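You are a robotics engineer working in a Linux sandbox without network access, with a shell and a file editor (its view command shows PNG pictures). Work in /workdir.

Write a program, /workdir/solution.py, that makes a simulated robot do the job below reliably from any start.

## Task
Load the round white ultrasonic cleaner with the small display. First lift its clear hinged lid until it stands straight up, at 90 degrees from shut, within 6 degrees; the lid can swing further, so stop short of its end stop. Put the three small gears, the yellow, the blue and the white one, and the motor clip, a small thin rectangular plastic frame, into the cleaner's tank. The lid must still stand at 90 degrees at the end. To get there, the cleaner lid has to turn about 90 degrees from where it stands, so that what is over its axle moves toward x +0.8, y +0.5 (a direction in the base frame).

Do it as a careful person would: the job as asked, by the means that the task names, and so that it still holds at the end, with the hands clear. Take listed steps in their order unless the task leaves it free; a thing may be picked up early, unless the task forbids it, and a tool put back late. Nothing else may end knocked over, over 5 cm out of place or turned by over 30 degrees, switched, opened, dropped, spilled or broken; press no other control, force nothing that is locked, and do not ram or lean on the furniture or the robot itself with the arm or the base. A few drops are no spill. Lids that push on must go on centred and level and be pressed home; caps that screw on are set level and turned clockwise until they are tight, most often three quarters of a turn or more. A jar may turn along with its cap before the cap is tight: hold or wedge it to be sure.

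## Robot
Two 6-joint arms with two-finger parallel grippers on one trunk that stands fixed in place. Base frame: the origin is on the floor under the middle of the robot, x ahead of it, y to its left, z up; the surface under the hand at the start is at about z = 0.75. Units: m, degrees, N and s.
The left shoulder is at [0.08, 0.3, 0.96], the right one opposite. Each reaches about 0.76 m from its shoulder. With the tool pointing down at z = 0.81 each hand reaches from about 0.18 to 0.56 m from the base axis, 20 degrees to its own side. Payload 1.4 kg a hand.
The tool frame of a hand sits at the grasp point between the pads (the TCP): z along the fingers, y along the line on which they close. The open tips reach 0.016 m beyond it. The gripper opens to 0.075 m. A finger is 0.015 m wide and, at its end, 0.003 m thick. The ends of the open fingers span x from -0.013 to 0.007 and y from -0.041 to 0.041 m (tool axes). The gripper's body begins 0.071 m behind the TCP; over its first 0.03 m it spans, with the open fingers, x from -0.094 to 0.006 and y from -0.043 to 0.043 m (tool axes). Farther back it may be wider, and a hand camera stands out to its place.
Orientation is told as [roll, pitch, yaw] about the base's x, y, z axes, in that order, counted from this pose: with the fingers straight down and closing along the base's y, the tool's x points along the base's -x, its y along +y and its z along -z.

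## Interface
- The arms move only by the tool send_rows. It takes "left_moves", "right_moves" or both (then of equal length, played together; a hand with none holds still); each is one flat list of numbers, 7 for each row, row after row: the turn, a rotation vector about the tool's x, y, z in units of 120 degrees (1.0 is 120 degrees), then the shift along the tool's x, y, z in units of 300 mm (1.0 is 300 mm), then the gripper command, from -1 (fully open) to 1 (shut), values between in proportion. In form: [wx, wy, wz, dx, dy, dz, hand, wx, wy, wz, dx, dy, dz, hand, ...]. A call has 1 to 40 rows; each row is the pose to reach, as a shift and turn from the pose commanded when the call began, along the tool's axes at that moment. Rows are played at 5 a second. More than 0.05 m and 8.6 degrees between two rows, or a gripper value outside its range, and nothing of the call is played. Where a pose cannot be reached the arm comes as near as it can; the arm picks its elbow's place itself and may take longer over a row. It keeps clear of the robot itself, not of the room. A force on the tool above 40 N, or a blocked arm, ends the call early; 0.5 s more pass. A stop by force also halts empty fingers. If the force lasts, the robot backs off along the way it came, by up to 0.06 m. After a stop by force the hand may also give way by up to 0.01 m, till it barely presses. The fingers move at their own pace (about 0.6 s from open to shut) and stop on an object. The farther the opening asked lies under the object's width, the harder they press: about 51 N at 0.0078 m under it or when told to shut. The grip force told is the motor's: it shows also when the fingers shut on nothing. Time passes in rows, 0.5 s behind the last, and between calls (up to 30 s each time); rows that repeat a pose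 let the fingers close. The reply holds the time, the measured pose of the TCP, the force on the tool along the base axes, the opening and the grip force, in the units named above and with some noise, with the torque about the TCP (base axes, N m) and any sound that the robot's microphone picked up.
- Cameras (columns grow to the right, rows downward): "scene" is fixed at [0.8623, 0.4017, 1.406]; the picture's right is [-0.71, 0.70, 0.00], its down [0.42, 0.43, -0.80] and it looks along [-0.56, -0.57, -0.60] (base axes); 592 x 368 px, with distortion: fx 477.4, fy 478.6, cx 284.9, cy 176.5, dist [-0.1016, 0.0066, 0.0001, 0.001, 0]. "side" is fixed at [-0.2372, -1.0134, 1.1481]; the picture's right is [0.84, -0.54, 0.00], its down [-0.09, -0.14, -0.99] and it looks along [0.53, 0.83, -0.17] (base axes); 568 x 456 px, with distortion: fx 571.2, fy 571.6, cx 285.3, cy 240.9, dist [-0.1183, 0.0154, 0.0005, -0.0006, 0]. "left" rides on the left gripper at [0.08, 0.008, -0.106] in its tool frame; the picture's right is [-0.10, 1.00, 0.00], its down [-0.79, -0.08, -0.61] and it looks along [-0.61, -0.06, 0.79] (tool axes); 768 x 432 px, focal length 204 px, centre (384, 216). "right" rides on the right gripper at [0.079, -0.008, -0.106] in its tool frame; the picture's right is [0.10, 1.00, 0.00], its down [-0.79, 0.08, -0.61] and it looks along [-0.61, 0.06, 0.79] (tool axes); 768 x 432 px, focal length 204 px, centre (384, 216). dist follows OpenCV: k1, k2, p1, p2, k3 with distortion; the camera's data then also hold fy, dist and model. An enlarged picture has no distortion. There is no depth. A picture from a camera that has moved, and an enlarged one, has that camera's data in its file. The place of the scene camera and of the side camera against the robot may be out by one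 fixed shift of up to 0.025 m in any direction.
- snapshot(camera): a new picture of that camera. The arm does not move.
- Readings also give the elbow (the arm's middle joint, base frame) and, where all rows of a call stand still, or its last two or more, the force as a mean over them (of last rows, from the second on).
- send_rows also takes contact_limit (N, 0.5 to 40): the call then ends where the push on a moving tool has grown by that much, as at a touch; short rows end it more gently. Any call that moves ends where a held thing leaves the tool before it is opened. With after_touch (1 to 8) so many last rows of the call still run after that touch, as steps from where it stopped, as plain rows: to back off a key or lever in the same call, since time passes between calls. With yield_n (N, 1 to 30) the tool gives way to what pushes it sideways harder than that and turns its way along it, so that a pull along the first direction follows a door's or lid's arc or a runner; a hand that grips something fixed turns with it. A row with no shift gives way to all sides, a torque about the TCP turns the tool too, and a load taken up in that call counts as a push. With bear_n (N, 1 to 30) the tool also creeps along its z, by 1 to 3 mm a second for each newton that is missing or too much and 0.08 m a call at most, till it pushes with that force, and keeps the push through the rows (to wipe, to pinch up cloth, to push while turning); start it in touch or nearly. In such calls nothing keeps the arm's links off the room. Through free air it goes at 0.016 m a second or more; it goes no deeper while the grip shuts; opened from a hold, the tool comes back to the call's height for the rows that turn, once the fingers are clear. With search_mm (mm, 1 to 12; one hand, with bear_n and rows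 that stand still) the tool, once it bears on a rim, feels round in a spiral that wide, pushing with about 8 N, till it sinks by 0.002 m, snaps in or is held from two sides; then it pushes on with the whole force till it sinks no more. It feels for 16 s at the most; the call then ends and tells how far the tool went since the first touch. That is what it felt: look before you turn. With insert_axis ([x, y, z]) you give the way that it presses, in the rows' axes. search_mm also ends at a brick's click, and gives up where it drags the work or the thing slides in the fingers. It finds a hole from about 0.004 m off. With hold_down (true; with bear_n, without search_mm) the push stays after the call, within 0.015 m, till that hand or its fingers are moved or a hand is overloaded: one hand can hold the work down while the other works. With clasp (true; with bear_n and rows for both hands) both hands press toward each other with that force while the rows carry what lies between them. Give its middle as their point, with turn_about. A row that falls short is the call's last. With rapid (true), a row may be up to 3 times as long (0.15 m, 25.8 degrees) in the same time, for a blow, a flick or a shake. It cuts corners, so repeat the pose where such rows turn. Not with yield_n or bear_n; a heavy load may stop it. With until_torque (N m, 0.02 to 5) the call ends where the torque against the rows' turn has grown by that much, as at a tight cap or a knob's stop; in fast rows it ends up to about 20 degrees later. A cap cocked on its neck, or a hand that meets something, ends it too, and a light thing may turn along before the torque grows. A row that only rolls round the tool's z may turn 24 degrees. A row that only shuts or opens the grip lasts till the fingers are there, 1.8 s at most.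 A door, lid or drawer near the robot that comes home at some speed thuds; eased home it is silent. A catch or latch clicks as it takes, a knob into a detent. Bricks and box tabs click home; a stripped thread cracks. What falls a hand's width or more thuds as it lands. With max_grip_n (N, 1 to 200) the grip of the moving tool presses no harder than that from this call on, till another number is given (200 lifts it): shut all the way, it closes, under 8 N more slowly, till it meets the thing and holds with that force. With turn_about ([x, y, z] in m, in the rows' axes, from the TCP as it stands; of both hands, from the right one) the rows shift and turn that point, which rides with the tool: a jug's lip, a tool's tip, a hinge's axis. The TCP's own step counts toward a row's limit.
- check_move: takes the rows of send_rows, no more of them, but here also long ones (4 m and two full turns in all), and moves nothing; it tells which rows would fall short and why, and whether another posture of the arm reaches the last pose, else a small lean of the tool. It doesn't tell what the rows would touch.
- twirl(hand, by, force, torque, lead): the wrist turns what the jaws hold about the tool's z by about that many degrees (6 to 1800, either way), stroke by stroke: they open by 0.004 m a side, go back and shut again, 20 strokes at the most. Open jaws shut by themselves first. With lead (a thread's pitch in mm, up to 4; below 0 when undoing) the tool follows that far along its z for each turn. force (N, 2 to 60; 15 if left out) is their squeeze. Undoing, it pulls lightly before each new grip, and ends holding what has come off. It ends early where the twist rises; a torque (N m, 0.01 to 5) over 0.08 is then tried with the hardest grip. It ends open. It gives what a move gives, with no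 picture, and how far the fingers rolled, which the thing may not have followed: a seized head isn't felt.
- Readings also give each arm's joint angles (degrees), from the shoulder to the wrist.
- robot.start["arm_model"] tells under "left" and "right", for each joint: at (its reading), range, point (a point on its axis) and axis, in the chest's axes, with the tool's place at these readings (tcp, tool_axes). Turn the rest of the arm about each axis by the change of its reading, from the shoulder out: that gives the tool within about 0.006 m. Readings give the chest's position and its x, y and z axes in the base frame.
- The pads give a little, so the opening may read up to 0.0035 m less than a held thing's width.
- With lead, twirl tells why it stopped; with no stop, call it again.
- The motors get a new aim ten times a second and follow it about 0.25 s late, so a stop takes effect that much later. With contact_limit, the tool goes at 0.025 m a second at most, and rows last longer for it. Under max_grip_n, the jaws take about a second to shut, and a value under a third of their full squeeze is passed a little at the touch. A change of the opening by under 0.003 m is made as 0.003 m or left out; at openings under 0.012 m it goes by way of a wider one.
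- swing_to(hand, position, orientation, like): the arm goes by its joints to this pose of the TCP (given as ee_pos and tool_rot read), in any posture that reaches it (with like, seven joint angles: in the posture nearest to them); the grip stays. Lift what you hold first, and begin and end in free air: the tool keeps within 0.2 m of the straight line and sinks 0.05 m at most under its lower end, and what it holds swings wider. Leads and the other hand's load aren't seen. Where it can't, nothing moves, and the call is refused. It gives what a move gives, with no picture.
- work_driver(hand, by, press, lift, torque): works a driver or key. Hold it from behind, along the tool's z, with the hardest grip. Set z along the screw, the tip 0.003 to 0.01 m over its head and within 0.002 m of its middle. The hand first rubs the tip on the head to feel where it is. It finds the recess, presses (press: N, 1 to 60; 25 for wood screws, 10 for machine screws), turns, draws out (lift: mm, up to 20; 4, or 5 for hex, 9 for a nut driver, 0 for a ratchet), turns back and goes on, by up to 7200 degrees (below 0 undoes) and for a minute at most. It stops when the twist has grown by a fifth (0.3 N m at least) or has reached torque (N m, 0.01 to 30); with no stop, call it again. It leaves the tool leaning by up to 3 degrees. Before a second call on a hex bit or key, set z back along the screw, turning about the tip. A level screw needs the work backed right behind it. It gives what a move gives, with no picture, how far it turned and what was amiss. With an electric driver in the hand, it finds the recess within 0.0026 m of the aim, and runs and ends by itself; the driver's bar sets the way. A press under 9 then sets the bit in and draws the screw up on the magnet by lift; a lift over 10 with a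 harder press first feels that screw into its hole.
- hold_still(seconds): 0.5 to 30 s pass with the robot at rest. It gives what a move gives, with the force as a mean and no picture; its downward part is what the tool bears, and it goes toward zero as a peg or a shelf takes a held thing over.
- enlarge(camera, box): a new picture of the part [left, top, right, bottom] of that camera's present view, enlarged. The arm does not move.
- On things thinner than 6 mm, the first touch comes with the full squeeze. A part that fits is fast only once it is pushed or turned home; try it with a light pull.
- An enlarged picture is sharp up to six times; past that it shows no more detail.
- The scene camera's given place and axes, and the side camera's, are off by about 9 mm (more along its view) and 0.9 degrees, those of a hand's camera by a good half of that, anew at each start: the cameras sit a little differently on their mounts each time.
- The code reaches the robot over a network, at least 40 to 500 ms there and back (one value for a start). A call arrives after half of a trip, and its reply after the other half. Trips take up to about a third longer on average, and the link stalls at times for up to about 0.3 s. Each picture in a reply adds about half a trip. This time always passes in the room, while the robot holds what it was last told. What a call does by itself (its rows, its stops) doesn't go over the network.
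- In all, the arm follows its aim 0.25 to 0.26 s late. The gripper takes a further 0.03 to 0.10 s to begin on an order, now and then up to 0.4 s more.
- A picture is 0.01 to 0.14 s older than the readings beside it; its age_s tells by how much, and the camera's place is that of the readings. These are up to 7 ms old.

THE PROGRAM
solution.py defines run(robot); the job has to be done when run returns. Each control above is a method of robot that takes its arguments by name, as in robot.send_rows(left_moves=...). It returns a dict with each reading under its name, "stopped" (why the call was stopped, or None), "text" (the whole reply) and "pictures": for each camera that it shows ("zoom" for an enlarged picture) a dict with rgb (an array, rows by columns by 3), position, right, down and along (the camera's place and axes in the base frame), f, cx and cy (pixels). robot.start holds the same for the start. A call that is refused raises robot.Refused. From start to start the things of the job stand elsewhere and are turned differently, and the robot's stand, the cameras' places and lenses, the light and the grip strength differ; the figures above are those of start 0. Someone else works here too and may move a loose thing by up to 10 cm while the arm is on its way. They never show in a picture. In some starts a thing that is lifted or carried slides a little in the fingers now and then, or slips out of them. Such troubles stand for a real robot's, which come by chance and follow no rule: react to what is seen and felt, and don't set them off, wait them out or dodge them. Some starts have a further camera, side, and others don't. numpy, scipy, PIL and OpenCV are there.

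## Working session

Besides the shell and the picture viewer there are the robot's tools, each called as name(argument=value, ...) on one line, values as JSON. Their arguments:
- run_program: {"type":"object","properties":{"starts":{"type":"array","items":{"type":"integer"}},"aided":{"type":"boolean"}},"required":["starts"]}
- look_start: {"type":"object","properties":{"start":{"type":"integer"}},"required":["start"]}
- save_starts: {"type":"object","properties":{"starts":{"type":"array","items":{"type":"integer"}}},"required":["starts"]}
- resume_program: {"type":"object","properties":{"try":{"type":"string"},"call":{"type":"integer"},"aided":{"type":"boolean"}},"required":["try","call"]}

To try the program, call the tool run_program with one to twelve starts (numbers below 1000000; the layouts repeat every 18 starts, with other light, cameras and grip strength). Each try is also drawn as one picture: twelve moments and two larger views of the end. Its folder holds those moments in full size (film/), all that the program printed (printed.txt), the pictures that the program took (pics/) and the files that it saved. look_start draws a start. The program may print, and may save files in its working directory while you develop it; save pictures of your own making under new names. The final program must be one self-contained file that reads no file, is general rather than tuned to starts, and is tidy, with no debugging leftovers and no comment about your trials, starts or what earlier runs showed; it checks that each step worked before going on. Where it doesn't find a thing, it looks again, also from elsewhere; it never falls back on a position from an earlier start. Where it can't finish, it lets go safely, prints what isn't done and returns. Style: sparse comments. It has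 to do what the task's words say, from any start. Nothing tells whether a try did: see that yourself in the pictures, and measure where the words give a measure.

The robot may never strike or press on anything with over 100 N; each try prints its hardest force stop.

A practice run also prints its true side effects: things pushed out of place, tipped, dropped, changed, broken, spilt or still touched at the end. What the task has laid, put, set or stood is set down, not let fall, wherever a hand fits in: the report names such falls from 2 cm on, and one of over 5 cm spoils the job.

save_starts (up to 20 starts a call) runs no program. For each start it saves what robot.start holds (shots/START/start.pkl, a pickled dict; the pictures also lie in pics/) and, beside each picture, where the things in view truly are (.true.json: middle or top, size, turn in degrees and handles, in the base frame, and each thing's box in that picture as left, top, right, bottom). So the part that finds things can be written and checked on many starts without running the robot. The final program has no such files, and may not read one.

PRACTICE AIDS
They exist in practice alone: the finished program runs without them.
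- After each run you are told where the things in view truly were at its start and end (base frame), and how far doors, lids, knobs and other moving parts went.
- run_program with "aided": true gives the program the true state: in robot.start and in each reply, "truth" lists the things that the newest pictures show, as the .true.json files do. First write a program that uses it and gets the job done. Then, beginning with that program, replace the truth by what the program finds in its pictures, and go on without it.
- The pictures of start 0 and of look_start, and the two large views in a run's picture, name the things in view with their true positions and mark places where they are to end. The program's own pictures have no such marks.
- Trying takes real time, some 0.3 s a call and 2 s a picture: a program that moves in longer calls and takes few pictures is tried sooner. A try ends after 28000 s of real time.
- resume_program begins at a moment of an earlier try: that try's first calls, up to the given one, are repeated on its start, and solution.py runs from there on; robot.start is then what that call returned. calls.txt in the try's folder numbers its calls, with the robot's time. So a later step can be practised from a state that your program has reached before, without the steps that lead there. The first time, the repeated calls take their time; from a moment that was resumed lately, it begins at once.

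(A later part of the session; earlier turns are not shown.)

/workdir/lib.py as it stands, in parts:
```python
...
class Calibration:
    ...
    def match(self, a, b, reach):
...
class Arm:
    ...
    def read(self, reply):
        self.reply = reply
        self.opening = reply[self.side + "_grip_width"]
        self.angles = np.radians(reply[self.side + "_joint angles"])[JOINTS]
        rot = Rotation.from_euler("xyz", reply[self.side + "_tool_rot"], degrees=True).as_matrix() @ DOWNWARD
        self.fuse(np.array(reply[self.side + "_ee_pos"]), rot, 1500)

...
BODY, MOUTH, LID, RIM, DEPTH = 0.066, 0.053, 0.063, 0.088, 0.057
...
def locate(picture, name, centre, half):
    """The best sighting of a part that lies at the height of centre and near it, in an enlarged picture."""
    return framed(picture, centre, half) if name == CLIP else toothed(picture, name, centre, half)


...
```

run_program(starts=[104,105,91,97], aided=true)

```text
start 104: the program ran to its end; ended at 935 s after 287 calls; force stops 3, the hardest at 40 N; side effects: none; picture: runs/020_start104/film.png
truly, at the start (base frame, m): cleaner lid middle [0.512, -0.133, 0.842], turned to -0.0 degrees (shut 0.0, open 105.0); spur gear middle [0.462, -0.04, 0.753], turned 124.0 degrees; ultrasonic cleaner middle [0.53, -0.133, 0.794], turned 87.0 degrees; spur gear middle [0.594, 0.1, 0.753], turned -141.0 degrees; spur gear middle [0.523, 0.002, 0.753], turned -49.0 degrees; motor clip middle [0.662, -0.028, 0.753], turned 10.0 degrees; size one-point-seven hex bit middle [0.42, 0.345, 0.767], turned -157.0 degrees; size two hex bit middle [0.43, 0.349, 0.767], turned -157.0 degrees; size two-point-four hex bit middle [0.439, 0.353, 0.767], turned -157.0 degrees; size six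 star bit middle [0.408, 0.373, 0.767], turned -157.0 degrees; size two-point-eight hex bit middle [0.449, 0.357, 0.767], turned -157.0 degrees; size eight star bit middle [0.418, 0.377, 0.767], turned -157.0 degrees; size ten star bit middle [0.427, 0.381, 0.767], turned -157.0 degrees; size fifteen star bit middle [0.437, 0.385, 0.767], turned -157.0 degrees; size two flat bit middle [0.396, 0.401, 0.767], turned -157.0 degrees; size two-point-four flat bit middle [0.406, 0.405, 0.767], turned -157.0 degrees
truly, at the end (base frame, m): cleaner lid middle [0.443, -0.129, 0.91], turned to 88.9 degrees (shut 0.0, open 105.0); spur gear middle [0.514, -0.143, 0.787], turned 111.0 degrees; ultrasonic cleaner middle [0.529, -0.133, 0.794], turned 87.0 degrees; spur gear middle [0.515, -0.121, 0.787], turned -17.0 degrees; spur gear middle [0.501, -0.13, 0.787], turned 10.0 degrees; motor clip middle [0.509, -0.078, 0.841], turned 11.0 degrees; size one-point-seven hex bit middle [0.42, 0.345, 0.767], turned -157.0 degrees; size two hex bit middle [0.43, 0.349, 0.767], turned -157.0 degrees; size two-point-four hex bit middle [0.439, 0.353, 0.767], turned -157.0 degrees; size six star bit middle [0.408, 0.373, 0.767], turned -157.0 degrees; size two-point-eight hex bit middle [0.449, 0.357, 0.767], turned -157.0 degrees; size eight star bit middle [0.418, 0.377, 0.767], turned -157.0 degrees; size ten star bit middle [0.427, 0.381, 0.767], turned -157.0 degrees; size fifteen star bit middle [0.437, 0.385, 0.767], turned -157.0 degrees; size two flat bit middle [0.396, 0.401, 0.767], turned -157.0 degrees; size two-point-four flat bit middle [0.406, 0.405, 0.767], turned -157.0 degrees
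truly, parts that move: cleaner lid turns from 0 (shut) to 105 (open) degrees: -0 at the start, -0 to 88.9 on the way, 88.9 at the end; cleaner start button slides from 0 (shut) to 2 (open) mm: -0 at the start, -0 to -0 on the way, -0 at the end; running chassis front right wheel turns from 0 (shut) to 360 (open) degrees: 0 at the start, 0 to 0 on the way, 0 at the end; running chassis right steering knuckle turns from -20 (shut) to 20 (open) degrees: 0 at the start, 0 to 0 on the way, 0 at the end; running chassis left steering knuckle turns from -20 (shut) to 20 (open) degrees: -0 at the start, -0 to -0 on the way, -0 at the end; running chassis front left wheel turns from 0 (shut) to 360 (open) degrees: 0 at the start, 0 to 0 on the way, 0 at the end; car power switch slides from 0 (shut) to 8 (open) mm: 0 at the start, 0 to 0 on the way, 0 at the end; bit case lid turns from 0 (shut) to 178 (open) degrees: 178 at the start, 178 to 178 on the way, 178 at the end
Not done: setting the motor clip down (it slipped from the fingers into the tank)
clock 934 cpu 428 pics 103 mb 695 ['KIN right 89.0', 'LID 88.5 true 88.9', 'fingers missed blue gear pick<load<fetch', 'fingers missed blue gear pick<load<fetch', 'fingers missed blue gear pick<load<fetch', 'practice drop _set_down<load<fetch', ' row 5 (right hand): force on tool passe', ' row 20 (left hand): force on tool passe', ' row 2 (left hand): force on tool passed', 'practice drop _set_down<load<fetch', 'LID 88.5 true 88.9']

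start 105: the program ran to its end; ended at 1301 s after 377 calls; force stops 0; side effects: motor clip was dropped, not set down; motor clip was let fall 9 cm into its place; picture: runs/020_start105/film.png
truly, at the start (base frame, m): cleaner lid middle [0.417, 0.045, 0.842], turned to -0.0 degrees (shut 0.0, open 105.0); spur gear middle [0.404, -0.214, 0.753], turned -168.0 degrees; ultrasonic cleaner middle [0.406, 0.032, 0.794], turned -41.0 degrees; spur gear middle [0.388, -0.275, 0.753], turned 22.0 degrees; spur gear middle [0.535, -0.154, 0.753], turned -167.0 degrees; motor clip middle [0.244, -0.19, 0.753], turned -93.0 degrees; car power switch middle [0.432, -0.314, 0.8], slid to 0.0 (shut 0.0, open 0.008); running chassis front left wheel middle [0.409, -0.292, 0.79], turned to 0.0 degrees (shut 0.0, open 360.0); running chassis middle [0.456, -0.321, 0.791], turned 25.0 degrees; running chassis front right wheel middle [0.463, -0.267, 0.79], turned to 0.0 degrees (shut 0.0, open 360.0); running chassis drive gear middle [0.466, -0.342, 0.791], turned to 0.0 degrees (shut 0.0, open 360.0); running chassis pinion gear middle [0.459, -0.355, 0.79], turned to 0.0 degrees (shut 0.0, open 360.0); running chassis rear left wheel middle [0.449, -0.377, 0.79], turned to 0.0 degrees (shut 0.0, open 360.0); pit stand middle [0.456, -0.322, 0.765], turned 25.0 degrees; running chassis rear right wheel middle [0.503, -0.352, 0.79], turned to 0.0 degrees (shut 0.0, open 360.0); sponge middle [0.301, -0.279, 0.762]
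truly, at the end (base frame, m): cleaner lid middle [0.466, 0.103, 0.91], turned to 95.1 degrees (shut 0.0, open 105.0); spur gear middle [0.443, 0.063, 0.787], turned 154.0 degrees; ultrasonic cleaner middle [0.405, 0.032, 0.794], turned -40.0 degrees; spur gear middle [0.427, -0.016, 0.84], turned 97.0 degrees; spur gear middle [0.424, 0.063, 0.787], turned 139.0 degrees; motor clip middle [0.466, -0.04, 0.753], turned -50.0 degrees; cleaner start button middle [0.38, -0.034, 0.786], slid to -0.0 (shut 0.0, open 0.002); ultrasonic cleaner cord middle [0.467, 0.123, 0.774]; ultrasonic cleaner plug middle [0.513, 0.159, 0.793], turned -45.0 degrees; pocket scale middle [0.564, -0.051, 0.759], turned -45.0 degrees; scale tare button middle [0.561, -0.105, 0.765], slid to -0.0 (shut 0.0, open 0.002); running chassis front right wheel middle [0.463, -0.267, 0.79], turned to 0.0 degrees (shut 0.0, open 360.0); running chassis front left wheel middle [0.409, -0.292, 0.79], turned to 0.0 degrees (shut 0.0, open 360.0); sponge middle [0.301, -0.279, 0.762]; car power switch middle [0.432, -0.314, 0.8], slid to 0.0 (shut 0.0, open 0.008); running chassis middle [0.456, -0.321, 0.791], turned 25.0 degrees
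truly, parts that move: cleaner lid turns from 0 (shut) to 105 (open) degrees: -0 at the start, -0 to 95.1 on the way, 95.1 at the end; car power switch slides from 0 (shut) to 8 (open) mm: 0 at the start, 0 to 0 on the way, 0 at the end; running chassis front left wheel turns from 0 (shut) to 360 (open) degrees: 0 at the start, 0 to 0 on the way, 0 at the end; running chassis front right wheel turns from 0 (shut) to 360 (open) degrees: 0 at the start, 0 to 0 on the way, 0 at the end; running chassis drive gear turns from 0 (shut) to 360 (open) degrees: 0 at the start, 0 to 0 on the way, 0 at the end; running chassis pinion gear turns from 0 (shut) to 360 (open) degrees: 0 at the start, 0 to 0 on the way, 0 at the end; running chassis rear left wheel turns from 0 (shut) to 360 (open) degrees: 0 at the start, 0 to 0 on the way, 0 at the end; running chassis rear right wheel turns from 0 (shut) to 360 (open) degrees: 0 at the start, 0 to 0 on the way, 0 at the end
robot).run().items():
                         ~~~~~~~~~~~~~~^^
  File "solution.py", line 1801, in run
    undone["loading the " + name] = self.attempt(self.fetch, name)
                                    ~~~~~~~~~~~~^^^^^^^^^^^^^^^^^^
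  File "solution.py", line 1784, in attempt
    return step(*arguments)
  File "solution.py", line 1749, in fetch
    self.load(name)
    ~~~~~~~~~^^^^^^
  File "solution.py", line 1719, in load
    grasp = self.pick(self.scout.find(name))
  File "solution.py", line 1686, in pick
    arm.set_jaws(0, 7, max_grip_n=12)
    ~~~~~~~~~~~~^^^^^^^^^^^^^^^^^^^^^
  File "solution.py", line 1834, in new
    r=old(*a,**k);after(r,*a,**k);return r
  File "solution.py", line 634, in set_jaws
    self.send(np.tile(self.q, (2, 1)))
    ~~~~~~~~~^^^^^^^^^^^^^^^^^^^^^^^^^
  File "solution.py", line 542, in send
    self.play(batch, **options)
    ~~~~~~~~~^^^^^^^^^^^^^^^^^^
  File "solution.py", line 1864, in play
    try: _play(arm,aims,**k)
         ~~~~~^^^^^^^^^^^^^^
  File "solution.py", line 557, in play
    self.read(self.robot.send_rows(**{self.side + "_moves": rows.ravel().tolist()}, **options))
    ~~~~~~~~~^^^^^^^^^^^^^^^^^^^^^^^^^^^^^^^^^^^^^^^^^^^^^^^^^^^^^^^^^^^^^^^^^^^^^^^^^^^^^^^^^^
  File "solution.py", line 1834, in new
    r=old(*a,**k);after(r,*a,**k);return r
                  ~~~~~^^^^^^^^^^
  File "solution.py", line 1852, in on_read
    if reply['clock']>1300: raise TimeUp()
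                            ^^^^^^^^^^^^^^
<run_path>.TimeUp

clock 1301 cpu 671 pics 154 mb 833 ['KIN right 89.5', 'LID 88.5 true 89.6', 'practice drop _set_down<load<fetch', 'practice drop _set_down<load<fetch', 'fingers missed motor clip pick<load<fetc', 'motor clip is not seen in tank fetch<att', 'fingers missed motor clip pick<load<fetc', 'fingers missed motor clip pick<load<fetc', 'hand does not get to its place close_in<', 'fingers missed motor clip pick<load<fetc', ' row 1 (right hand): held thing left too', 'fingers missed motor clip pick<load<fetc']

start 91: the program ran to its end; ended at 1308 s after 380 calls; force stops 0; side effects: none; picture: runs/020_start91/film.png
truly, at the start (base frame, m): cleaner lid middle [0.448, 0.08, 0.842], turned to -0.0 degrees (shut 0.0, open 105.0); spur gear middle [0.602, -0.134, 0.753], turned -150.0 degrees; ultrasonic cleaner middle [0.439, 0.066, 0.794], turned -35.0 degrees; spur gear middle [0.409, -0.153, 0.753], turned -167.0 degrees; spur gear middle [0.532, -0.216, 0.753], turned -43.0 degrees; motor clip middle [0.447, -0.242, 0.753], turned 117.0 degrees; sponge middle [0.371, -0.279, 0.762]; running chassis front left wheel middle [0.48, -0.292, 0.79], turned to 0.0 degrees (shut 0.0, open 360.0); running chassis middle [0.527, -0.321, 0.791], turned 25.0 degrees; running chassis front right wheel middle [0.534, -0.267, 0.79], turned to 0.0 degrees (shut 0.0, open 360.0); running chassis rear left wheel middle [0.52, -0.377, 0.79], turned to 0.0 degrees (shut 0.0, open 360.0); running chassis drive gear middle [0.537, -0.342, 0.791], turned to 0.0 degrees (shut 0.0, open 360.0); pit stand middle [0.527, -0.322, 0.765], turned 25.0 degrees; running chassis rear right wheel middle [0.574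, -0.352, 0.79], turned to 0.0 degrees (shut 0.0, open 360.0); ultrasonic cleaner cord middle [0.528, 0.133, 0.779]; ultrasonic cleaner plug middle [0.583, 0.159, 0.793], turned -45.0 degrees
truly, at the end (base frame, m): cleaner lid middle [0.489, 0.14, 0.91], turned to 91.5 degrees (shut 0.0, open 105.0); spur gear middle [0.474, 0.096, 0.787], turned -6.0 degrees; ultrasonic cleaner middle [0.438, 0.066, 0.794], turned -35.0 degrees; spur gear middle [0.464, 0.117, 0.787], turned -66.0 degrees; spur gear middle [0.453, 0.092, 0.787], turned 91.0 degrees; motor clip middle [0.599, 0.048, 0.753], turned -22.0 degrees; pocket scale middle [0.635, -0.051, 0.759], turned -45.0 degrees; scale tare button middle [0.632, -0.105, 0.765], slid to -0.0 (shut 0.0, open 0.002); ultrasonic cleaner cord middle [0.528, 0.133, 0.779]; ultrasonic cleaner plug middle [0.583, 0.159, 0.793], turned -45.0 degrees; cleaner start button middle [0.42, -0.002, 0.786], slid to -0.0 (shut 0.0, open 0.002); running chassis front right wheel middle [0.534, -0.262, 0.79], turned to 15.1 degrees (shut 0.0, open 360.0); running chassis front left wheel middle [0.477, -0.281, 0.79], turned to 15.1 degrees (shut 0.0, open 360.0); running chassis middle [0.52, -0.315, 0.791], turned 19.0 degrees; pit stand middle [0.527, -0.322, 0.765], turned 25.0 degrees; running chassis drive gear middle [0.529, -0.337, 0.791], turned to 30.2 degrees (shut 0.0, open 360.0)
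truly, parts that move: cleaner lid turns from 0 (shut) to 105 (open) degrees: -0 at the start, -0 to 91.5 on the way, 91.5 at the end; running chassis front left wheel turns from 0 (shut) to 360 (open) degrees: 0 at the start, 0 to 15.1 on the way, 15.1 at the end; running chassis front right wheel turns from 0 (shut) to 360 (open) degrees: 0 at the start, 0 to 15.1 on the way, 15.1 at the end; running chassis rear left wheel turns from 0 (shut) to 360 (open) degrees: 0 at the start, 0 to 15.1 on the way, 15.1 at the end; running chassis drive gear turns from 0 (shut) to 360 (open) degrees: 0 at the start, 0 to 30.2 on the way, 30.2 at the end; running chassis rear right wheel turns from 0 (shut) to 360 (open) degrees: 0 at the start, 0 to 15.1 on the way, 15.1 at the end; car power switch slides from 0 (shut) to 8 (open) mm: 0 at the start, 0 to 0 on the way, 0 at the end; running chassis pinion gear turns from 0 (shut) to 360 (open) degrees: 0 at the start, 0 to 0 on the way, -0 at the end
 line 1671, in pick
    plan = self.choose_grasp(part)
  File "solution.py", line 1659, in choose_grasp
    arm = self.scout.view(part.place, 0.04, 0.18, steep, [picture.view.place for picture in fresh[::2]])
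  File "solution.py", line 1422, in view
    self.travel(arm, q)
    ~~~~~~~~~~~^^^^^^^^
  File "solution.py", line 1367, in travel
    arm.follow(self.room.route(arm, goal), 0.03 if len(arm.load) else 0.04, opening)
    ~~~~~~~~~~^^^^^^^^^^^^^^^^^^^^^^^^^^^^^^^^^^^^^^^^^^^^^^^^^^^^^^^^^^^^^^^^^^^^^^
  File "solution.py", line 1886, in follow
    _follow(arm,path,speed,opening,**k)
    ~~~~~~~^^^^^^^^^^^^^^^^^^^^^^^^^^^^
  File "solution.py", line 596, in follow
    self.send(np.array(aims + aims[-1:]), opening, **options)
    ~~~~~~~~~^^^^^^^^^^^^^^^^^^^^^^^^^^^^^^^^^^^^^^^^^^^^^^^^
  File "solution.py", line 542, in send
    self.play(batch, **options)
    ~~~~~~~~~^^^^^^^^^^^^^^^^^^
  File "solution.py", line 1864, in play
    try: _play(arm,aims,**k)
         ~~~~~^^^^^^^^^^^^^^
  File "solution.py", line 557, in play
    self.read(self.robot.send_rows(**{self.side + "_moves": rows.ravel().tolist()}, **options))
    ~~~~~~~~~^^^^^^^^^^^^^^^^^^^^^^^^^^^^^^^^^^^^^^^^^^^^^^^^^^^^^^^^^^^^^^^^^^^^^^^^^^^^^^^^^^
  File "solution.py", line 1834, in new
    r=old(*a,**k);after(r,*a,**k);return r
                  ~~~~~^^^^^^^^^^
  File "solution.py", line 1852, in on_read
    if reply['clock']>1300: raise TimeUp()
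                            ^^^^^^^^^^^^^^
<run_path>.TimeUp

clock 1308 cpu 658 pics 153 mb 829 ['KIN right 90.2', 'LID 89.5 true 90.1', ' row 2 (right hand): held thing left too', 'practice drop _set_down<load<fetch', ' row 13 (right hand): held thing left to', 'practice drop _set_down<load<fetch', 'fingers missed motor clip pick<load<fetc', 'fingers missed motor clip pick<load<fetc', 'motor clip has been moved pick<load<fetc', 'fingers missed motor clip pick<load<fetc', ' row 3 (right hand): held thing left too', 'motor clip is out of reach choose_grasp<']

start 97: the program ran to its end; ended at 602 s after 218 calls; force stops 0; side effects: none; picture: runs/020_start97/film.png
truly, at the start (base frame, m): cleaner lid middle [0.488, 0.081, 0.842], turned to -0.0 degrees (shut 0.0, open 105.0); spur gear middle [0.511, -0.167, 0.753], turned -25.0 degrees; ultrasonic cleaner middle [0.475, 0.069, 0.794], turned -49.0 degrees; spur gear middle [0.577, -0.098, 0.753], turned 75.0 degrees; spur gear middle [0.68, -0.189, 0.753], turned -82.0 degrees; motor clip middle [0.3, -0.2, 0.753], turned 129.0 degrees; sponge middle [0.407, -0.244, 0.762]; running chassis front left wheel middle [0.515, -0.256, 0.79], turned to 0.0 degrees (shut 0.0, open 360.0); car power switch middle [0.538, -0.279, 0.8], slid to 0.0 (shut 0.0, open 0.008); running chassis rear left wheel middle [0.555, -0.342, 0.79], turned to 0.0 degrees (shut 0.0, open 360.0); running chassis middle [0.562, -0.286, 0.791], turned 25.0 degrees; running chassis drive gear middle [0.573, -0.306, 0.791], turned to 0.0 degrees (shut 0.0, open 360.0); pit stand middle [0.562, -0.286, 0.765], turned 25.0 degrees; running chassis front right wheel middle [0.569, -0.231, 0.79], turned to 0.0 degrees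 (shut 0.0, open 360.0); running chassis rear right wheel middle [0.609, -0.316, 0.79], turned to 0.0 degrees (shut 0.0, open 360.0); ultrasonic cleaner cord middle [0.57, 0.155, 0.775]
truly, at the end (base frame, m): cleaner lid middle [0.541, 0.127, 0.91], turned to 90.6 degrees (shut 0.0, open 105.0); spur gear middle [0.508, 0.084, 0.787], turned -99.0 degrees; ultrasonic cleaner middle [0.475, 0.069, 0.794], turned -49.0 degrees; spur gear middle [0.509, 0.111, 0.788], turned -100.0 degrees; spur gear middle [0.489, 0.103, 0.787], turned -78.0 degrees; motor clip middle [0.445, 0.113, 0.841], turned 54.0 degrees; sponge middle [0.407, -0.244, 0.762]; running chassis front left wheel middle [0.515, -0.256, 0.79], turned to 0.0 degrees (shut 0.0, open 360.0); car power switch middle [0.538, -0.279, 0.8], slid to 0.0 (shut 0.0, open 0.008); running chassis middle [0.562, -0.286, 0.791], turned 25.0 degrees; running chassis rear left wheel middle [0.555, -0.342, 0.79], turned to 0.0 degrees (shut 0.0, open 360.0); running chassis drive gear middle [0.573, -0.306, 0.791], turned to 0.0 degrees (shut 0.0, open 360.0); pit stand middle [0.562, -0.286, 0.765], turned 25.0 degrees; running chassis front right wheel middle [0.569, -0.231, 0.79], turned to 0.0 degrees (shut 0.0, open 360.0); running chassis rear right wheel middle [0.609, -0.316, 0.79], turned to 0.0 degrees (shut 0.0, open 360.0); ultrasonic cleaner cord middle [0.57, 0.155, 0.775]
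truly, parts that move: cleaner lid turns from 0 (shut) to 105 (open) degrees: -0 at the start, -0 to 90.6 on the way, 90.6 at the end; running chassis front left wheel turns from 0 (shut) to 360 (open) degrees: 0 at the start, 0 to 0 on the way, 0 at the end; car power switch slides from 0 (shut) to 8 (open) mm: 0 at the start, 0 to 0 on the way, 0 at the end; running chassis rear left wheel turns from 0 (shut) to 360 (open) degrees: 0 at the start, 0 to 0 on the way, 0 at the end; running chassis drive gear turns from 0 (shut) to 360 (open) degrees: 0 at the start, 0 to 0 on the way, 0 at the end; running chassis front right wheel turns from 0 (shut) to 360 (open) degrees: 0 at the start, 0 to 0 on the way, 0 at the end; running chassis rear right wheel turns from 0 (shut) to 360 (open) degrees: 0 at the start, 0 to 0 on the way, 0 at the end; running chassis pinion gear turns from 0 (shut) to 360 (open) degrees: 0 at the start, 0 to 0 on the way, 0 at the end
Not done: setting the motor clip down (it slipped from the fingers into the tank)
clock 602 cpu 279 pics 79 mb 562 ['KIN right 90.1', 'LID 89.5 true 90.6', ' row 7 (right hand): held thing left too', 'practice drop _set_down<load<fetch', 'fingers missed blue gear pick<load<fetch', 'practice drop _set_down<load<fetch', 'LID 89.5 true 90.6']
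```

```bash
cd /workdir; grep -v "drift\|via \|shift " runs/020_start97/trace.txt | cut -c1-170 | awk '/locate/{n++; if(n>3 && $0 ~ /z838|z83[0-9]|z84/) next} {print}' | tail -90
```

```text
   go withdraw<pick<load miss [ 1.3 -2.1  3.4] F [-0.2, 1.1, -2.6] w14.2 t242
  plan_placing right gap 7 open 19 y114 t34 l-17
  way [ 57.5 -96.7  63.1  13.7 -54.2  63.1   0.    0.   15. ]
   go _set_down<load<fetch miss [0.3 0.9 4.1] F [6.5, 2.7, 0.0] w14.2 t257
   go close_in<_set_down<load miss [1.  0.8 3.4] F [6.7, 3.1, -0.6] w14.2 t259
   go close_in<_set_down<load miss [-0.4 -0.2  0.9] F [-0.8, -0.6, -1.9] w14.2 t260
   go close_in<_set_down<load miss [2.8 1.6 5.5] F [1.2, 0.2, -0.3] w14.2 t262
   go close_in<_set_down<load miss [-0.  -0.5 -1.7] F [-4.6, -2.3, -1.6] w14.2 t263
   go close_in<_set_down<load miss [1.4 0.6 1.8] F [1.3, 1.0, 1.6] w14.2 t265
   jaws 22.2 -> 22.2 0.0 N
   go _set_down<load<fetch miss [ 0.8 -0.   4.4] F [0.1, 0.0, -1.8] w22.2 t269
TROUBLE practice drop _set_down<load<fetch
   jaws 0.0 -> 0.0 27.3 N
  locate#33 blue gear 0.14 [501.   65.5] off [ 18.5 -10. ] links 7 el 73 z781
  locate#35 blue gear 0.11 [498.8  64.8] off [ 16.2 -10.7] links 7 el 78 z781
  tank#35 let go [ 38.  -49.9 102.7] new None
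  locate#39 blue gear 0.69 [580.5  16.2] off [-0.2  1.3] links 7 el 69 z750
  plan_grasp right gap 3 open 32 y55 t45 l0
  locate#41 blue gear 0.62 [579.7  16.2] off [-0.8  0. ] links 7 el 68 z750
  plan_grasp right gap 4 open 32 y55 t40 l0
  locate#43 blue gear 0.73 [581.5  14.5] off [ 1.  -1.7] links 7 el 65 z750
  plan_grasp right gap 4 open 32 y55 t40 l0
   go pick<load<fetch miss [-0.2  1.3 -0.9] F [-3.7, -2.7, 0.4] w32.0 t336
  locate#45 blue gear 0.69 [582.5  19. ] off [2.  2.7] links 7 el 40 z750
   go close_in<pick<load miss [-1.9  1.  -6.3] F [-7.8, -4.9, 3.3] w32.0 t342
   go close_in<pick<load miss [ 1.5 -0.5  4.3] F [7.2, 3.3, -1.3] w32.0 t344
   go close_in<pick<load miss [-2.9  1.2 -6.5] F [-6.5, -4.3, 3.2] w32.0 t346
   jaws 0.0 -> 0.0 32.1 N
   jaws 31.8 -> 32.0 0.0 N
   go withdraw<pick<load miss [ 4.3 -0.5  9.8] F [3.2, 2.7, -1.8] w32.0 t355
TROUBLE fingers missed blue gear pick<load<fetch
  locate#48 blue gear 0.13 [501.3  65. ] off [ 18.7 -10.5] links 7 el 71 z781
  locate#50 blue gear 0.12 [503.3  65. ] off [ 20.7 -10.5] links 7 el 77 z781
  tank#50 let go [ 38.  -49.9 102.7] new None
  locate#54 blue gear 0.69 [574.7   5.8] off [-0.8  0.7] links 7 el 57 z750
  plan_grasp right gap 4 open 32 y49 t35 l0
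   go pick<load<fetch miss [ 1.   2.  -0.5] F [-6.8, -3.5, 0.5] w32.0 t395
  locate#56 blue gear 0.70 [576.4   7. ] off [1.8 1.3] links 7 el 42 z750
   go close_in<pick<load miss [-1.6 -0.  -6.6] F [-8.4, -5.0, 2.9] w32.0 t401
   go close_in<pick<load miss [ 2.9 -0.   5.9] F [6.3, 4.0, -0.5] w32.0 t403
   go close_in<pick<load miss [-3.  -0.5 -6.9] F [-6.5, -3.9, 3.2] w32.0 t404
   go close_in<pick<load miss [4.7 0.9 6.9] F [7.2, 4.2, -2.2] w32.0 t406
   go close_in<pick<load miss [-1.1  1.3 -6.7] F [-8.0, -4.4, 1.8] w32.0 t408
   jaws 0.0 -> 14.6 8.9 N
   go withdraw<pick<load miss [ 0.8 -1.9  5.2] F [5.3, 2.9, -1.0] w14.6 t414
  plan_placing right gap 7 open 20 y117 t31 l-20
  way [  19.4 -117.6   62.7   -2.2  -64.3   62.7    0.     0.    15. ]
   entry miss [-0.2 -0.2 -1.3] [-5.8, -5.9, 0.9]
   go close_in<set_down<_set_down miss [ 1.4 -0.6 -0.7] F [2.9, 1.5, 1.4] w14.6 t432
   jaws 19.6 -> 19.6 0.0 N
   go withdraw<set_down<_set_down miss [ 0.4 -1.7  1.3] F [-0.5, 0.3, -1.3] w19.6 t437
  locate#59 blue gear 0.16 [497.3  95.8] off [14.7 20.3] links 7 el 77 z781
  tank#59 let go [12.3 26.1 14.2] new [-33.1 -10.6]
  locate#61 white gear 0.97 [ 671.9 -195.7] off [ 0.2 -0.3] links 7 el 73 z750
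  plan_grasp right gap 8 open 33 y-32 t40 l0
  locate#63 white gear 0.77 [ 672.7 -195.7] off [0.8 0. ] links 7 el 41 z750
  LAG 17 [-0.3  2.9 -3.7  1.8 -0.3 -0.3] q [ 14.7  80.1  27.8  39.8 116.6  43. ] clock: 466.1 | left_ee_pos: [0.3977, 0.3007, 0.8858] | left_tool_rot: [-0.3, -0.2, -0.1] 
   go close_in<pick<load miss [-0.1 -1.7 -6.7] F [-10.4, -2.3, 2.8] w32.6 t466
   jaws 0.0 -> 15.4 14.1 N
   go withdraw<pick<load miss [-1.5  2.5  2. ] F [7.8, 1.3, -0.1] w15.4 t472
  plan_placing right gap 7 open 20 y-34 t16 l20
  way [ 59.2 -92.9  63.1  27.1 -44.9  63.1   0.    0.   15. ]
   entry miss [0.6 0.6 2.9] [4.4, 4.3, 0.7]
   go close_in<set_down<_set_down miss [ 1.8  1.1 -0. ] F [-2.2, -2.8, 1.5] w15.4 t492
   jaws 20.4 -> 20.3 0.0 N
   go withdraw<set_down<_set_down miss [-1.1 -1.1 -0.3] F [-4.4, -3.1, -0.7] w20.3 t497
  locate#66 white gear 0.45 [483.5  98.3] off [ 1.  22.8] links 7 el 79 z781
  tank#66 let go [ 2.9 19.  12.4] new [-15.5 -16.7]
  locate#68 motor clip 1.78 [ 288.2 -206.2] off [-1. -1.] links 7 el 74 z750
  plan_grasp right gap 11 open 48 y40 t10 l0
   go pick<load<fetch miss [1.3 0.3 1.7] F [0.2, 0.1, 1.4] w48.2 t524
  locate#70 motor clip 1.77 [ 288.7 -205.7] off [0.5 0.5] links 7 el 56 z750
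   go close_in<pick<load miss [ 2.6  1.2 -6.4] F [-3.5, -3.7, 13.3] w48.2 t530
   jaws 0.0 -> 31.7 8.9 N
   go withdraw<pick<load miss [ 0.1 -1.1  0.4] F [-1.1, 0.4, -2.6] w31.7 t537
  plan_placing right gap 6 open 37 y-35 t24 l18
  way [-96.5  44.1  65.3 -39.7   3.7  65.3   0.    0.   15. ]
   go _set_down<load<fetch miss [ 3.2 -2.3  1.1] F [1.9, 3.7, 1.7] w31.4 t555
   go close_in<_set_down<load miss [ 1.4 -0.2  1.5] F [2.0, 2.5, 1.5] w31.4 t556
   jaws 39.4 -> 39.5 0.0 N
   go _set_down<load<fetch miss [ 1.3 -0.6  3.3] F [0.5, 0.2, -2.4] w39.5 t561
TROUBLE practice drop _set_down<load<fetch
   jaws 0.0 -> 0.0 0.9 N
  locate#73 motor clip 0.99 [461.  105.5] off [-21.5  30. ] links 7 el 69 z781
  tank#73 let go [-56.1  32.7 106.7] new [ -3.1 -36.8]
  locate#75 motor clip 0.31 [491. 101.] off [ 8.5 25.5] links 7 el 84 z781
  locate#77 motor clip 0.70 [446.5  97.5] off [-36.  22.] links 7 el 68 z781
  tank#77 let go [-56.1  32.7 106.7] new [ 13.1 -40.1]
   lidview#78 89.5 score 1.6 rival 0.7 [ 1.4 -5.5 31.2]
LID 89.5 true 90.6
```

View /workdir/runs/020_start97/film.png

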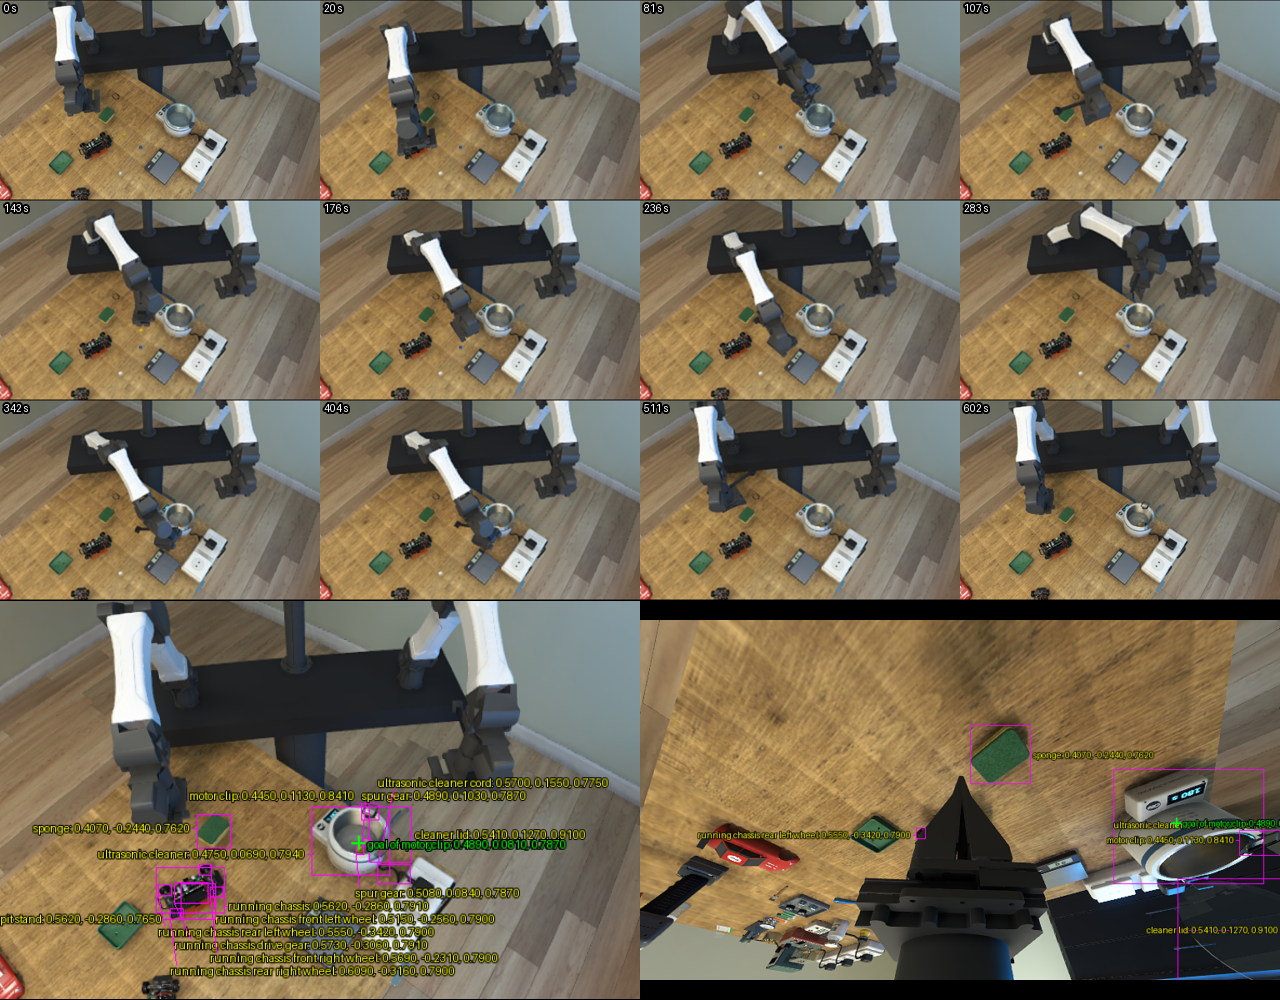

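```bash
cd /workdir; cat > tr.sh <<'E'
#!/bin/bash
# tr.sh RUN from to : compact trace
grep -v "drift\|via \|shift " runs/$1*/trace.txt | cut -c1-150 | awk '/locate.*z8[34][0-9]$/{split($0,a," "); s=$4+0; if(s>bs){bs=s;bl=$0}; n++; next} {if(n){print "  RIM best of " n ": " bl; n=0; bs=0}; print}' | sed -n "$2,$3p"
E
chmod +x tr.sh; ./tr.sh 020_start104 20 200
```

```text
   go withdraw<pick<load miss [ 0.8 -1.5  3.1] F [-0.3, 0.4, -1.4] w16.3 t143
  plan_placing right gap 12 open 21 y88 t9 l-2
  way [ -1.6 107.9  60.1  -3.2  28.6  60.1   0.    0.   15. ]
   entry miss [ 1.6 -0.7  4.2] [1.5, 0.9, 0.4]
   go close_in<set_down<_set_down miss [-0.  -0.3 -0.2] F [0.2, 0.2, 0.7] w16.3 t161
   jaws 21.3 -> 21.7 0.0 N
   go withdraw<set_down<_set_down miss [0.3 0.2 3.1] F [-0.3, 0.1, -1.5] w21.7 t166
  locate#22 yellow gear 0.46 [ 498.1 -138.8] off [  3.  -10.3] links 7 el 88 z781
  tank#22 let go [  2.9 -11.9  11.1] new [  3.4 -10.1]
  locate#24 blue gear 0.74 [577.2 105.1] off [-0.2 -0.8] links 6 el 68 z750
  plan_grasp right gap 8 open 32 y38 t45 l-0
  locate#26 blue gear 0.66 [576.9 104.9] off [-0.2 -0.3] links 6 el 35 z750
   go close_in<pick<load miss [-1.9 -2.1 -5.2] F [-7.4, -5.4, 1.7] w31.5 t202
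   go close_in<pick<load miss [ 1.2 -0.1  5.2] F [6.9, 4.0, -1.0] w31.5 t204
   go close_in<pick<load miss [-1.9 -2.2 -5. ] F [-12.2, -10.3, 3.2] w31.5 t206
   jaws 0.0 -> 0.0 6.7 N
   jaws 31.8 -> 31.9 0.2 N
   go withdraw<pick<load miss [0.2 0.1 4.6] F [4.9, 4.8, 0.0] w31.9 t216
TROUBLE fingers missed blue gear pick<load<fetch
  locate#29 blue gear 0.70 [571.8 101.6] off [-0.5  3.3] links 6 el 63 z750
  plan_grasp right gap 7 open 32 y38 t40 l-0
  locate#31 blue gear 0.74 [572.1 101.4] off [ 0.2 -0.3] links 6 el 39 z750
   go close_in<pick<load miss [-2.  -2.1 -8.4] F [-2.6, -4.2, 1.7] w31.9 t243
   go close_in<pick<load miss [ 0.1 -0.8  0.8] F [5.4, 4.3, -0.9] w31.9 t245
   go close_in<pick<load miss [-2.  -2.  -5.5] F [-8.8, -6.0, 2.2] w31.9 t247
   jaws 0.0 -> 0.0 0.1 N
   jaws 31.8 -> 31.9 0.1 N
   go withdraw<pick<load miss [0.4 0.3 5.4] F [6.3, 4.3, -0.7] w31.9 t257
TROUBLE fingers missed blue gear pick<load<fetch
  locate#34 blue gear 0.77 [566.3  98.4] off [0.8 1.5] links 7 el 57 z750
  plan_grasp right gap 14 open 32 y38 t40 l0
   go pick<load<fetch miss [ 0.2  0.7 -0.6] F [-7.1, -4.7, -0.1] w31.9 t279
  locate#36 blue gear 0.75 [566.   98.6] off [-0.2  0.3] links 7 el 39 z750
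   go close_in<pick<load miss [-2.4 -0.2 -6.8] F [-7.9, -7.3, 3.0] w31.9 t286
   go close_in<pick<load miss [1.5 2.7 6.8] F [3.0, 2.4, -2.7] w31.9 t288
   go close_in<pick<load miss [-1.2 -0.8 -6.5] F [-11.3, -9.9, 2.4] w31.9 t290
   jaws 0.0 -> 0.0 9.1 N
   jaws 31.8 -> 31.9 0.0 N
   go withdraw<pick<load miss [1.5 1.  5.9] F [4.2, 3.6, -1.6] w31.9 t300
TROUBLE fingers missed blue gear pick<load<fetch
  locate#39 blue gear 0.69 [557.1  88.8] off [0.5 1.5] links 7 el 63 z750
  plan_grasp right gap 12 open 32 y32 t35 l0
   go pick<load<fetch miss [-2.6 -1.8 -5.7] F [-5.5, -5.2, 1.1] w31.9 t322
  locate#41 blue gear 0.73 [557.3  88.5] off [ 0.2 -0.3] links 7 el 42 z750
   go close_in<pick<load miss [-1.6 -3.  -7.3] F [4.2, 2.8, 3.2] w31.9 t330
   go close_in<pick<load miss [-0.3 -2.   0.1] F [7.7, 6.7, -0.6] w31.9 t332
   go close_in<pick<load miss [-1.3 -2.2 -7.1] F [-8.6, -6.2, 1.2] w31.9 t334
   jaws 0.0 -> 14.4 13.7 N
   go withdraw<pick<load miss [0.9 3.6 9.4] F [2.8, 1.5, -1.8] w14.4 t341
  plan_placing right gap 12 open 19 y91 t30 l3
  way [ 3.6 81.8 63.8  6.4 17.6 63.8  0.   0.  15. ]
   go _set_down<load<fetch miss [ 1.  -0.3  3.4] F [11.5, 4.1, 0.4] w14.4 t359
   go close_in<_set_down<load miss [0.3 0.  0.4] F [5.6, 3.0, 0.4] w14.4 t361
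   jaws 22.4 -> 22.4 0.1 N
   go _set_down<load<fetch miss [-1.6 -1.  -3.6] F [-4.1, -1.6, -2.1] w22.4 t365
TROUBLE practice drop _set_down<load<fetch
   jaws 0.0 -> 0.0 22.4 N
  locate#44 blue gear 0.07 [ 482.9 -138.1] off [-12.2  -9.5] links 7 el 70 z781
  locate#46 blue gear 0.10 [ 488.1 -150.8] off [ -7.  -22.2] links 7 el 73 z781
  tank#46 let go [  5.1  56.1 108.8] new None
  RIM best of 18:   locate#48 blue gear 0.56 [496.1 -70.3] off [-9.5 -0.3] links 7 el 79 z838
  plan_grasp right gap 6 open 32 y82 t20 l-0
   go pick<load<fetch miss [0.9 0.6 5.1] F [6.2, 1.2, -0.6] w31.9 t407
  RIM best of 1:   locate#50 blue gear 0.53 [496.4 -69.8] off [0.2 0.5] links 7 el 47 z838
   go close_in<pick<load miss [ 0.6  1.  -5.7] F [1.0, -0.4, 3.7] w31.9 t414
   jaws 0.0 -> 14.4 13.3 N
   go withdraw<pick<load miss [-0.2 -1.7 -0.5] F [-10.2, -3.2, -3.9] w14.4 t421
  plan_placing right gap 12 open 19 y87 t26 l-1
  way [13.5 84.4 62.2  2.7 23.6 62.2  0.   0.  15. ]
   entry miss [ 1.5 -0.5  3.6] [0.7, 0.6, 1.2]
   go close_in<set_down<_set_down miss [-0.1  0.1  0.1] F [0.2, 0.0, 0.9] w14.4 t439
   jaws 19.4 -> 19.4 0.1 N
   go withdraw<set_down<_set_down miss [-0.8 -0.5  3.7] F [-0.2, 0.3, -2.6] w19.4 t444
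  locate#53 blue gear 0.57 [ 498.1 -115.3] off [ 3.  13.2] links 7 el 65 z781
  tank#53 let go [ 3.3 10.5  8.9] new [ 2.5 13.3]
  locate#55 white gear 0.95 [506.6   6.9] off [0.2 0.7] links 7 el 72 z750
  plan_grasp right gap 9 open 33 y28 t20 l0
   go pick<load<fetch miss [ 0.8 -0.6 -1.6] F [-0.2, 0.4, 1.9] w33.4 t470
  locate#57 white gear 0.90 [506.8   7.1] off [0.2 0.3] links 7 el 49 z750
   go close_in<pick<load miss [ 0.3  0.1 -7.4] F [-7.3, -5.4, 3.5] w33.4 t476
   jaws 0.0 -> 15.6 12.7 N
   go withdraw<pick<load miss [-1.   0.7  3.6] F [1.2, 0.5, -3.0] w15.6 t483
  plan_placing right gap 12 open 21 y88 t21 l7
  way [ 2.1 93.2 62.6 26.5 29.6 62.6  0.   0.  15. ]
   entry miss [-1.2 -1.8  0.7] [8.7, 2.7, 0.8]
   go close_in<set_down<_set_down miss [ 0.2 -0.3 -3.3] F [6.3, 1.6, 4.4] w15.6 t506
   jaws 20.6 -> 20.5 0.0 N
   go withdraw<set_down<_set_down miss [-0.4 -0.3  1.4] F [2.3, 1.0, -1.7] w20.5 t511
  locate#60 white gear 0.71 [ 485.1 -126.1] off [-10.    2.5] links 7 el 82 z781
  tank#60 let go [-8.5  3.5 11.4] new [-10.1   2.1]
  locate#62 motor clip 1.40 [646.6 -20.5] off [-0.5  0.5] links 7 el 69 z750
  plan_grasp right gap -1 open 66 y-11 t50 l0
  locate#64 motor clip 2.08 [655.1 -17. ] off [8.5 3.5] links 0 el 58 z750
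  plan_grasp right gap -1 open 66 y-11 t50 l0
  STOP stopped in row 5 (right hand): the force on the tool passed its limit at 40 N (the reading [8.5, 3.5, -0.5]
TROUBLE  row 5 (right hand): force on tool passed its limit at 40 N (readings  play<play<send
  locate#66 motor clip 1.59 [647.1 -20.4] off [0.  0.5] links 6 el 58 z750
  plan_grasp right gap -1 open 66 y-11 t50 l0
  locate#68 motor clip 1.45 [647.6 -20.4] off [0.5 0. ] links 7 el 61 z750
  plan_grasp right gap -1 open 66 y-11 t50 l0
  locate#70 motor clip 1.49 [647.6 -19.9] off [0.5 0.5] links 7 el 68 z750
  plan_grasp right gap -1 open 66 y-11 t50 l0
  plan_grasp left gap 17 open 65 y-47 t45 l0
survey left [8, 6, 7, 14, 15, 16, 18, 12, 8, 22, 12, 29, 21, 15, 13, 10, 6, 14, 15, 24, 22, 16, 24, 19, 12, 21, 22, 8, 15, 7, 10, 14, 11, 8, 10, 10, 8
  locate#81 motor clip 1.52 [647.1 -19.9] off [0.  0.5] links 6 el 35 z750
  STOP stopped in row 20 (left hand): the force on the tool passed its limit at 40 N (the reading [-23.5, 11.4, 1.9]
TROUBLE  row 20 (left hand): force on tool passed its limit at 40 N (readings  play<play<send
  STOP stopped in row 2 (left hand): the force on the tool passed its limit at 40 N (the readings [10.0, -5.6, -1.7]
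TROUBLE  row 2 (left hand): force on tool passed its limit at 40 N (readings a play<play<send
   go withdraw<recover<attempt miss [  1.2   1.4 -12.1] F [11.9, -5.5, 0.5] w65.0 t687
  locate#84 motor clip 1.40 [646.7 -20.3] off [0.5 0.5] links 7 el 69 z750
  plan_grasp right None
  plan_grasp left gap 13 open 65 y-47 t50 l0
  locate#86 motor clip 1.30 [647.7 -20.3] off [1. 0.] links 6 el 32 z750
   go close_in<pick<load miss [-3.3 -0.1 -6.6] F [-8.3, 4.0, 1.4] w65.0 t740
   go close_in<pick<load miss [2.8 0.3 6.3] F [12.6, -6.1, -3.2] w65.0 t742
   go close_in<pick<load miss [-3.3 -0.6 -6.6] F [-0.3, 1.3, 1.6] w65.0 t744
   jaws 0.0 -> 35.3 12.3 N
   go withdraw<pick<load miss [2.4 1.9 4.6] F [6.4, -4.5, -2.4] w35.3 t752
  plan_placing left None
  plan_grasp right gap 12 open 50 y-43 t25 l-0
  plan_grasp left gap 16 open 48 y-45 t34 l0
   entry miss [ 0.5 -1.3  0.8] [-2.5, 2.3, 0.8]
   go close_in<set_down<_set_down miss [ 0.5 -1.4 -2.3] F [-3.5, 3.4, 3.0] w35.0 t774
   jaws 40.3 -> 40.3 0.1 N
   go withdraw<set_down<_set_down miss [ 0.6 -0.4  2.7] F [1.5, -1.8, -1.6] w40.3 t780
  locate#88 motor clip 1.56 [376.5 -13.7] off [-3.5  5.5] links 7 el 86 z750
  plan_grasp right gap 10 open 56 y96 t10 l-0
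   go pick<load<fetch miss [1.4 0.2 1.1] F [1.1, -0.5, 2.0] w55.5 t806
  locate#90 motor clip 1.44 [377.5 -13.2] off [1.  0.5] links 7 el 55 z750
   go close_in<pick<load miss [ 3.   0.2 -6.7] F [-1.4, -3.4, 5.3] w55.5 t813
   go close_in<pick<load miss [ 3.7 -2.   3.3] F [0.3, 1.0, -2.3] w55.5 t815
   go close_in<pick<load miss [ 2.  -0.8 -6.8] F [-1.1, -1.0, 6.2] w55.5 t817
   jaws 0.0 -> 32.7 13.8 N
   go withdraw<pick<load miss [ 3.7 -1.3  3.3] F [-0.1, 0.1, -1.5] w32.7 t824
  plan_placing right gap 7 open 38 y90 t11 l3
  way [-13.1 105.5  61.6  13.2  32.5  61.6   0.    0.   15. ]
   go _set_down<load<fetch miss [ 4.2 -2.   6.3] F [-1.4, 0.2, -1.0] w32.7 t842
   go close_in<_set_down<load miss [ 3.3 -2.2  1.2] F [-0.7, 0.8, -1.0] w32.7 t843
   go close_in<_set_down<load miss [-2.3 -4.2  1.8] F [-9.7, -4.4, -1.4] w32.7 t845
   go close_in<_set_down<load miss [ 0.7 -1.7  1.9] F [7.5, 4.2, 1.7] w32.7 t847
   jaws 40.7 -> 40.7 0.1 N
  LAG 5 [-0.2  2.1 -3.5  3.7  0.4  0.2] q [ 28.8  62.1  30.5  79.   80.1 -59.1] clock: 851.1 | left_ee_pos: [0.4017, 0.3029, 0.8851] | left_tool_rot: 
   go _set_down<load<fetch miss [-5.3 -3.3  1.4] F [-10.8, -4.4, -2.0] w40.7 t851
TROUBLE practice drop _set_down<load<fetch
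   jaws 0.0 -> 0.0 16.5 N
  locate#93 motor clip 0.33 [ 503.1 -123.1] off [8.  5.5] links 7 el 88 z781
  locate#95 motor clip 0.31 [ 498.1 -121.6] off [3. 7.] links 7 el 70 z781
  tank#95 let go [ 1.7 61.5 96.9] new [-1.6 36.7]
  locate#97 motor clip 0.34 [ 503.6 -122.6] off [8.5 6. ] links 7 el 87 z781
  locate#99 motor clip 0.53 [501.1 -98.1] off [ 6.  30.5] links 7 el 66 z781
  tank#99 let go [ 1.7 61.5 96.9] new [-16.7  36.4]
   lidview#102 88.5 score 1.6 rival 0.5 [-4.2 -3.4 31.6]
LID 88.5 true 88.9
```

```bash
cd /workdir; cat > an20.py <<'E'
import re,glob,sys,numpy as np
rows=[]
for f in sorted(glob.glob('runs/0*/trace.txt')):
    run=f.split('/')[1]
    if int(run[:3])<int(sys.argv[1]): continue
    L=open(f).read().split('\n');plan=None;loc=None;gos=[];pend=None
    for l in L:
        m=re.match(r'\s+plan_grasp (\w+) gap (-?\d+) open (\d+) y(-?\d+) t(-?\d+)',l)
        if m: plan=m.groups();gos=[]
        m=re.match(r'\s+locate#\d+ (\w+ \w+) ([\d.]+) \[\s*(-?[\d.]+)\s+(-?[\d.]+)\s*\].* z(\d+)',l)
        if m and m[5]=='750':
            loc=(m[1],np.array([float(m[3]),float(m[4])]))
            if pend and pend[1]==loc[0]:
                d=loc[1]-pend[0];y=np.radians(pend[2]);rows[pend[3]]+=' moved out %.0f side %.0f'%(d@[np.cos(y),np.sin(y)],d@[-np.sin(y),np.cos(y)]);pend=None
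        if 'go close_in<pick' in l: gos.append(l)
        m=re.match(r'\s+jaws 0.0 -> ([\d.]+)',l)
        if m and gos and plan:
            w=float(m[1]);sh=np.array([80,-300 if plan[0]=='right' else 300])
            ok=w>13
            if 'gear' in loc[0]:
                rows.append('t%2s r%3.0f %s %s %-11s w%4.1f n%d %s %s'%(plan[4],np.linalg.norm(loc[1]-sh),'ok  ' if ok else 'MISS',run,loc[0],w,len(gos),plan[0][0],re.sub(r'.*miss','',gos[-1]).split(' w')[0]))
                if not ok: pend=(loc[1],loc[0],float(plan[3]),len(rows)-1)
            gos=[]
rows.sort(key=lambda r:int(r[1:3]))
import collections
c=collections.Counter((int(r[1:3]),'MISS' in r) for r in rows)
print({t:(c[t,False],c[t,True]) for t in sorted({k[0] for k in c})})
for r in rows:
    if int(r[1:3])>=30 or 'MISS' in r: print(r)
E
python3 an20.py 13
```

```text
{5: (1, 0), 10: (6, 1), 20: (3, 0), 25: (1, 0), 35: (4, 0), 40: (1, 3), 45: (0, 1)}
t10 r501 MISS 020_start91 blue gear   w 6.6 n3 l  [-0.2  4.8 -4.7] F [-5.1, -4.0, 3.6]
t35 r615 ok   020_start104 blue gear   w14.4 n3 r  [-1.3 -2.2 -7.1] F [-8.6, -6.2, 1.2]
t35 r314 ok   020_start105 blue gear   w14.4 n3 r  [ 3.1 -2.9 -6.5] F [-10.3, -0.1, 14.2]
t35 r601 ok   020_start91 blue gear   w14.4 n3 r  [-0.3  0.5 -6.4] F [-7.9, -6.0, 2.2]
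t35 r584 ok   020_start97 blue gear   w14.6 n5 r  [-1.1  1.3 -6.7] F [-8.0, -4.4, 1.8]
t40 r635 MISS 020_start104 blue gear   w 0.0 n3 r  [-2.  -2.  -5.5] F [-8.8, -6.0, 2.2] moved out -6 side 1
t40 r629 MISS 020_start104 blue gear   w 0.0 n3 r  [-1.2 -0.8 -6.5] F [-11.3, -9.9, 2.4] moved out -13 side -2
t40 r595 MISS 020_start97 blue gear   w 0.0 n3 r  [-2.9  1.2 -6.5] F [-6.5, -4.3, 3.2] moved out -15 side -1
t40 r602 ok   020_start97 white gear  w15.4 n1 r  [-0.1 -1.7 -6.7] F [-10.4, -2.3, 2.8]
t45 r641 MISS 020_start104 blue gear   w 0.0 n3 r  [-1.9 -2.2 -5. ] F [-12.2, -10.3, 3.2] moved out -6 side 1
```

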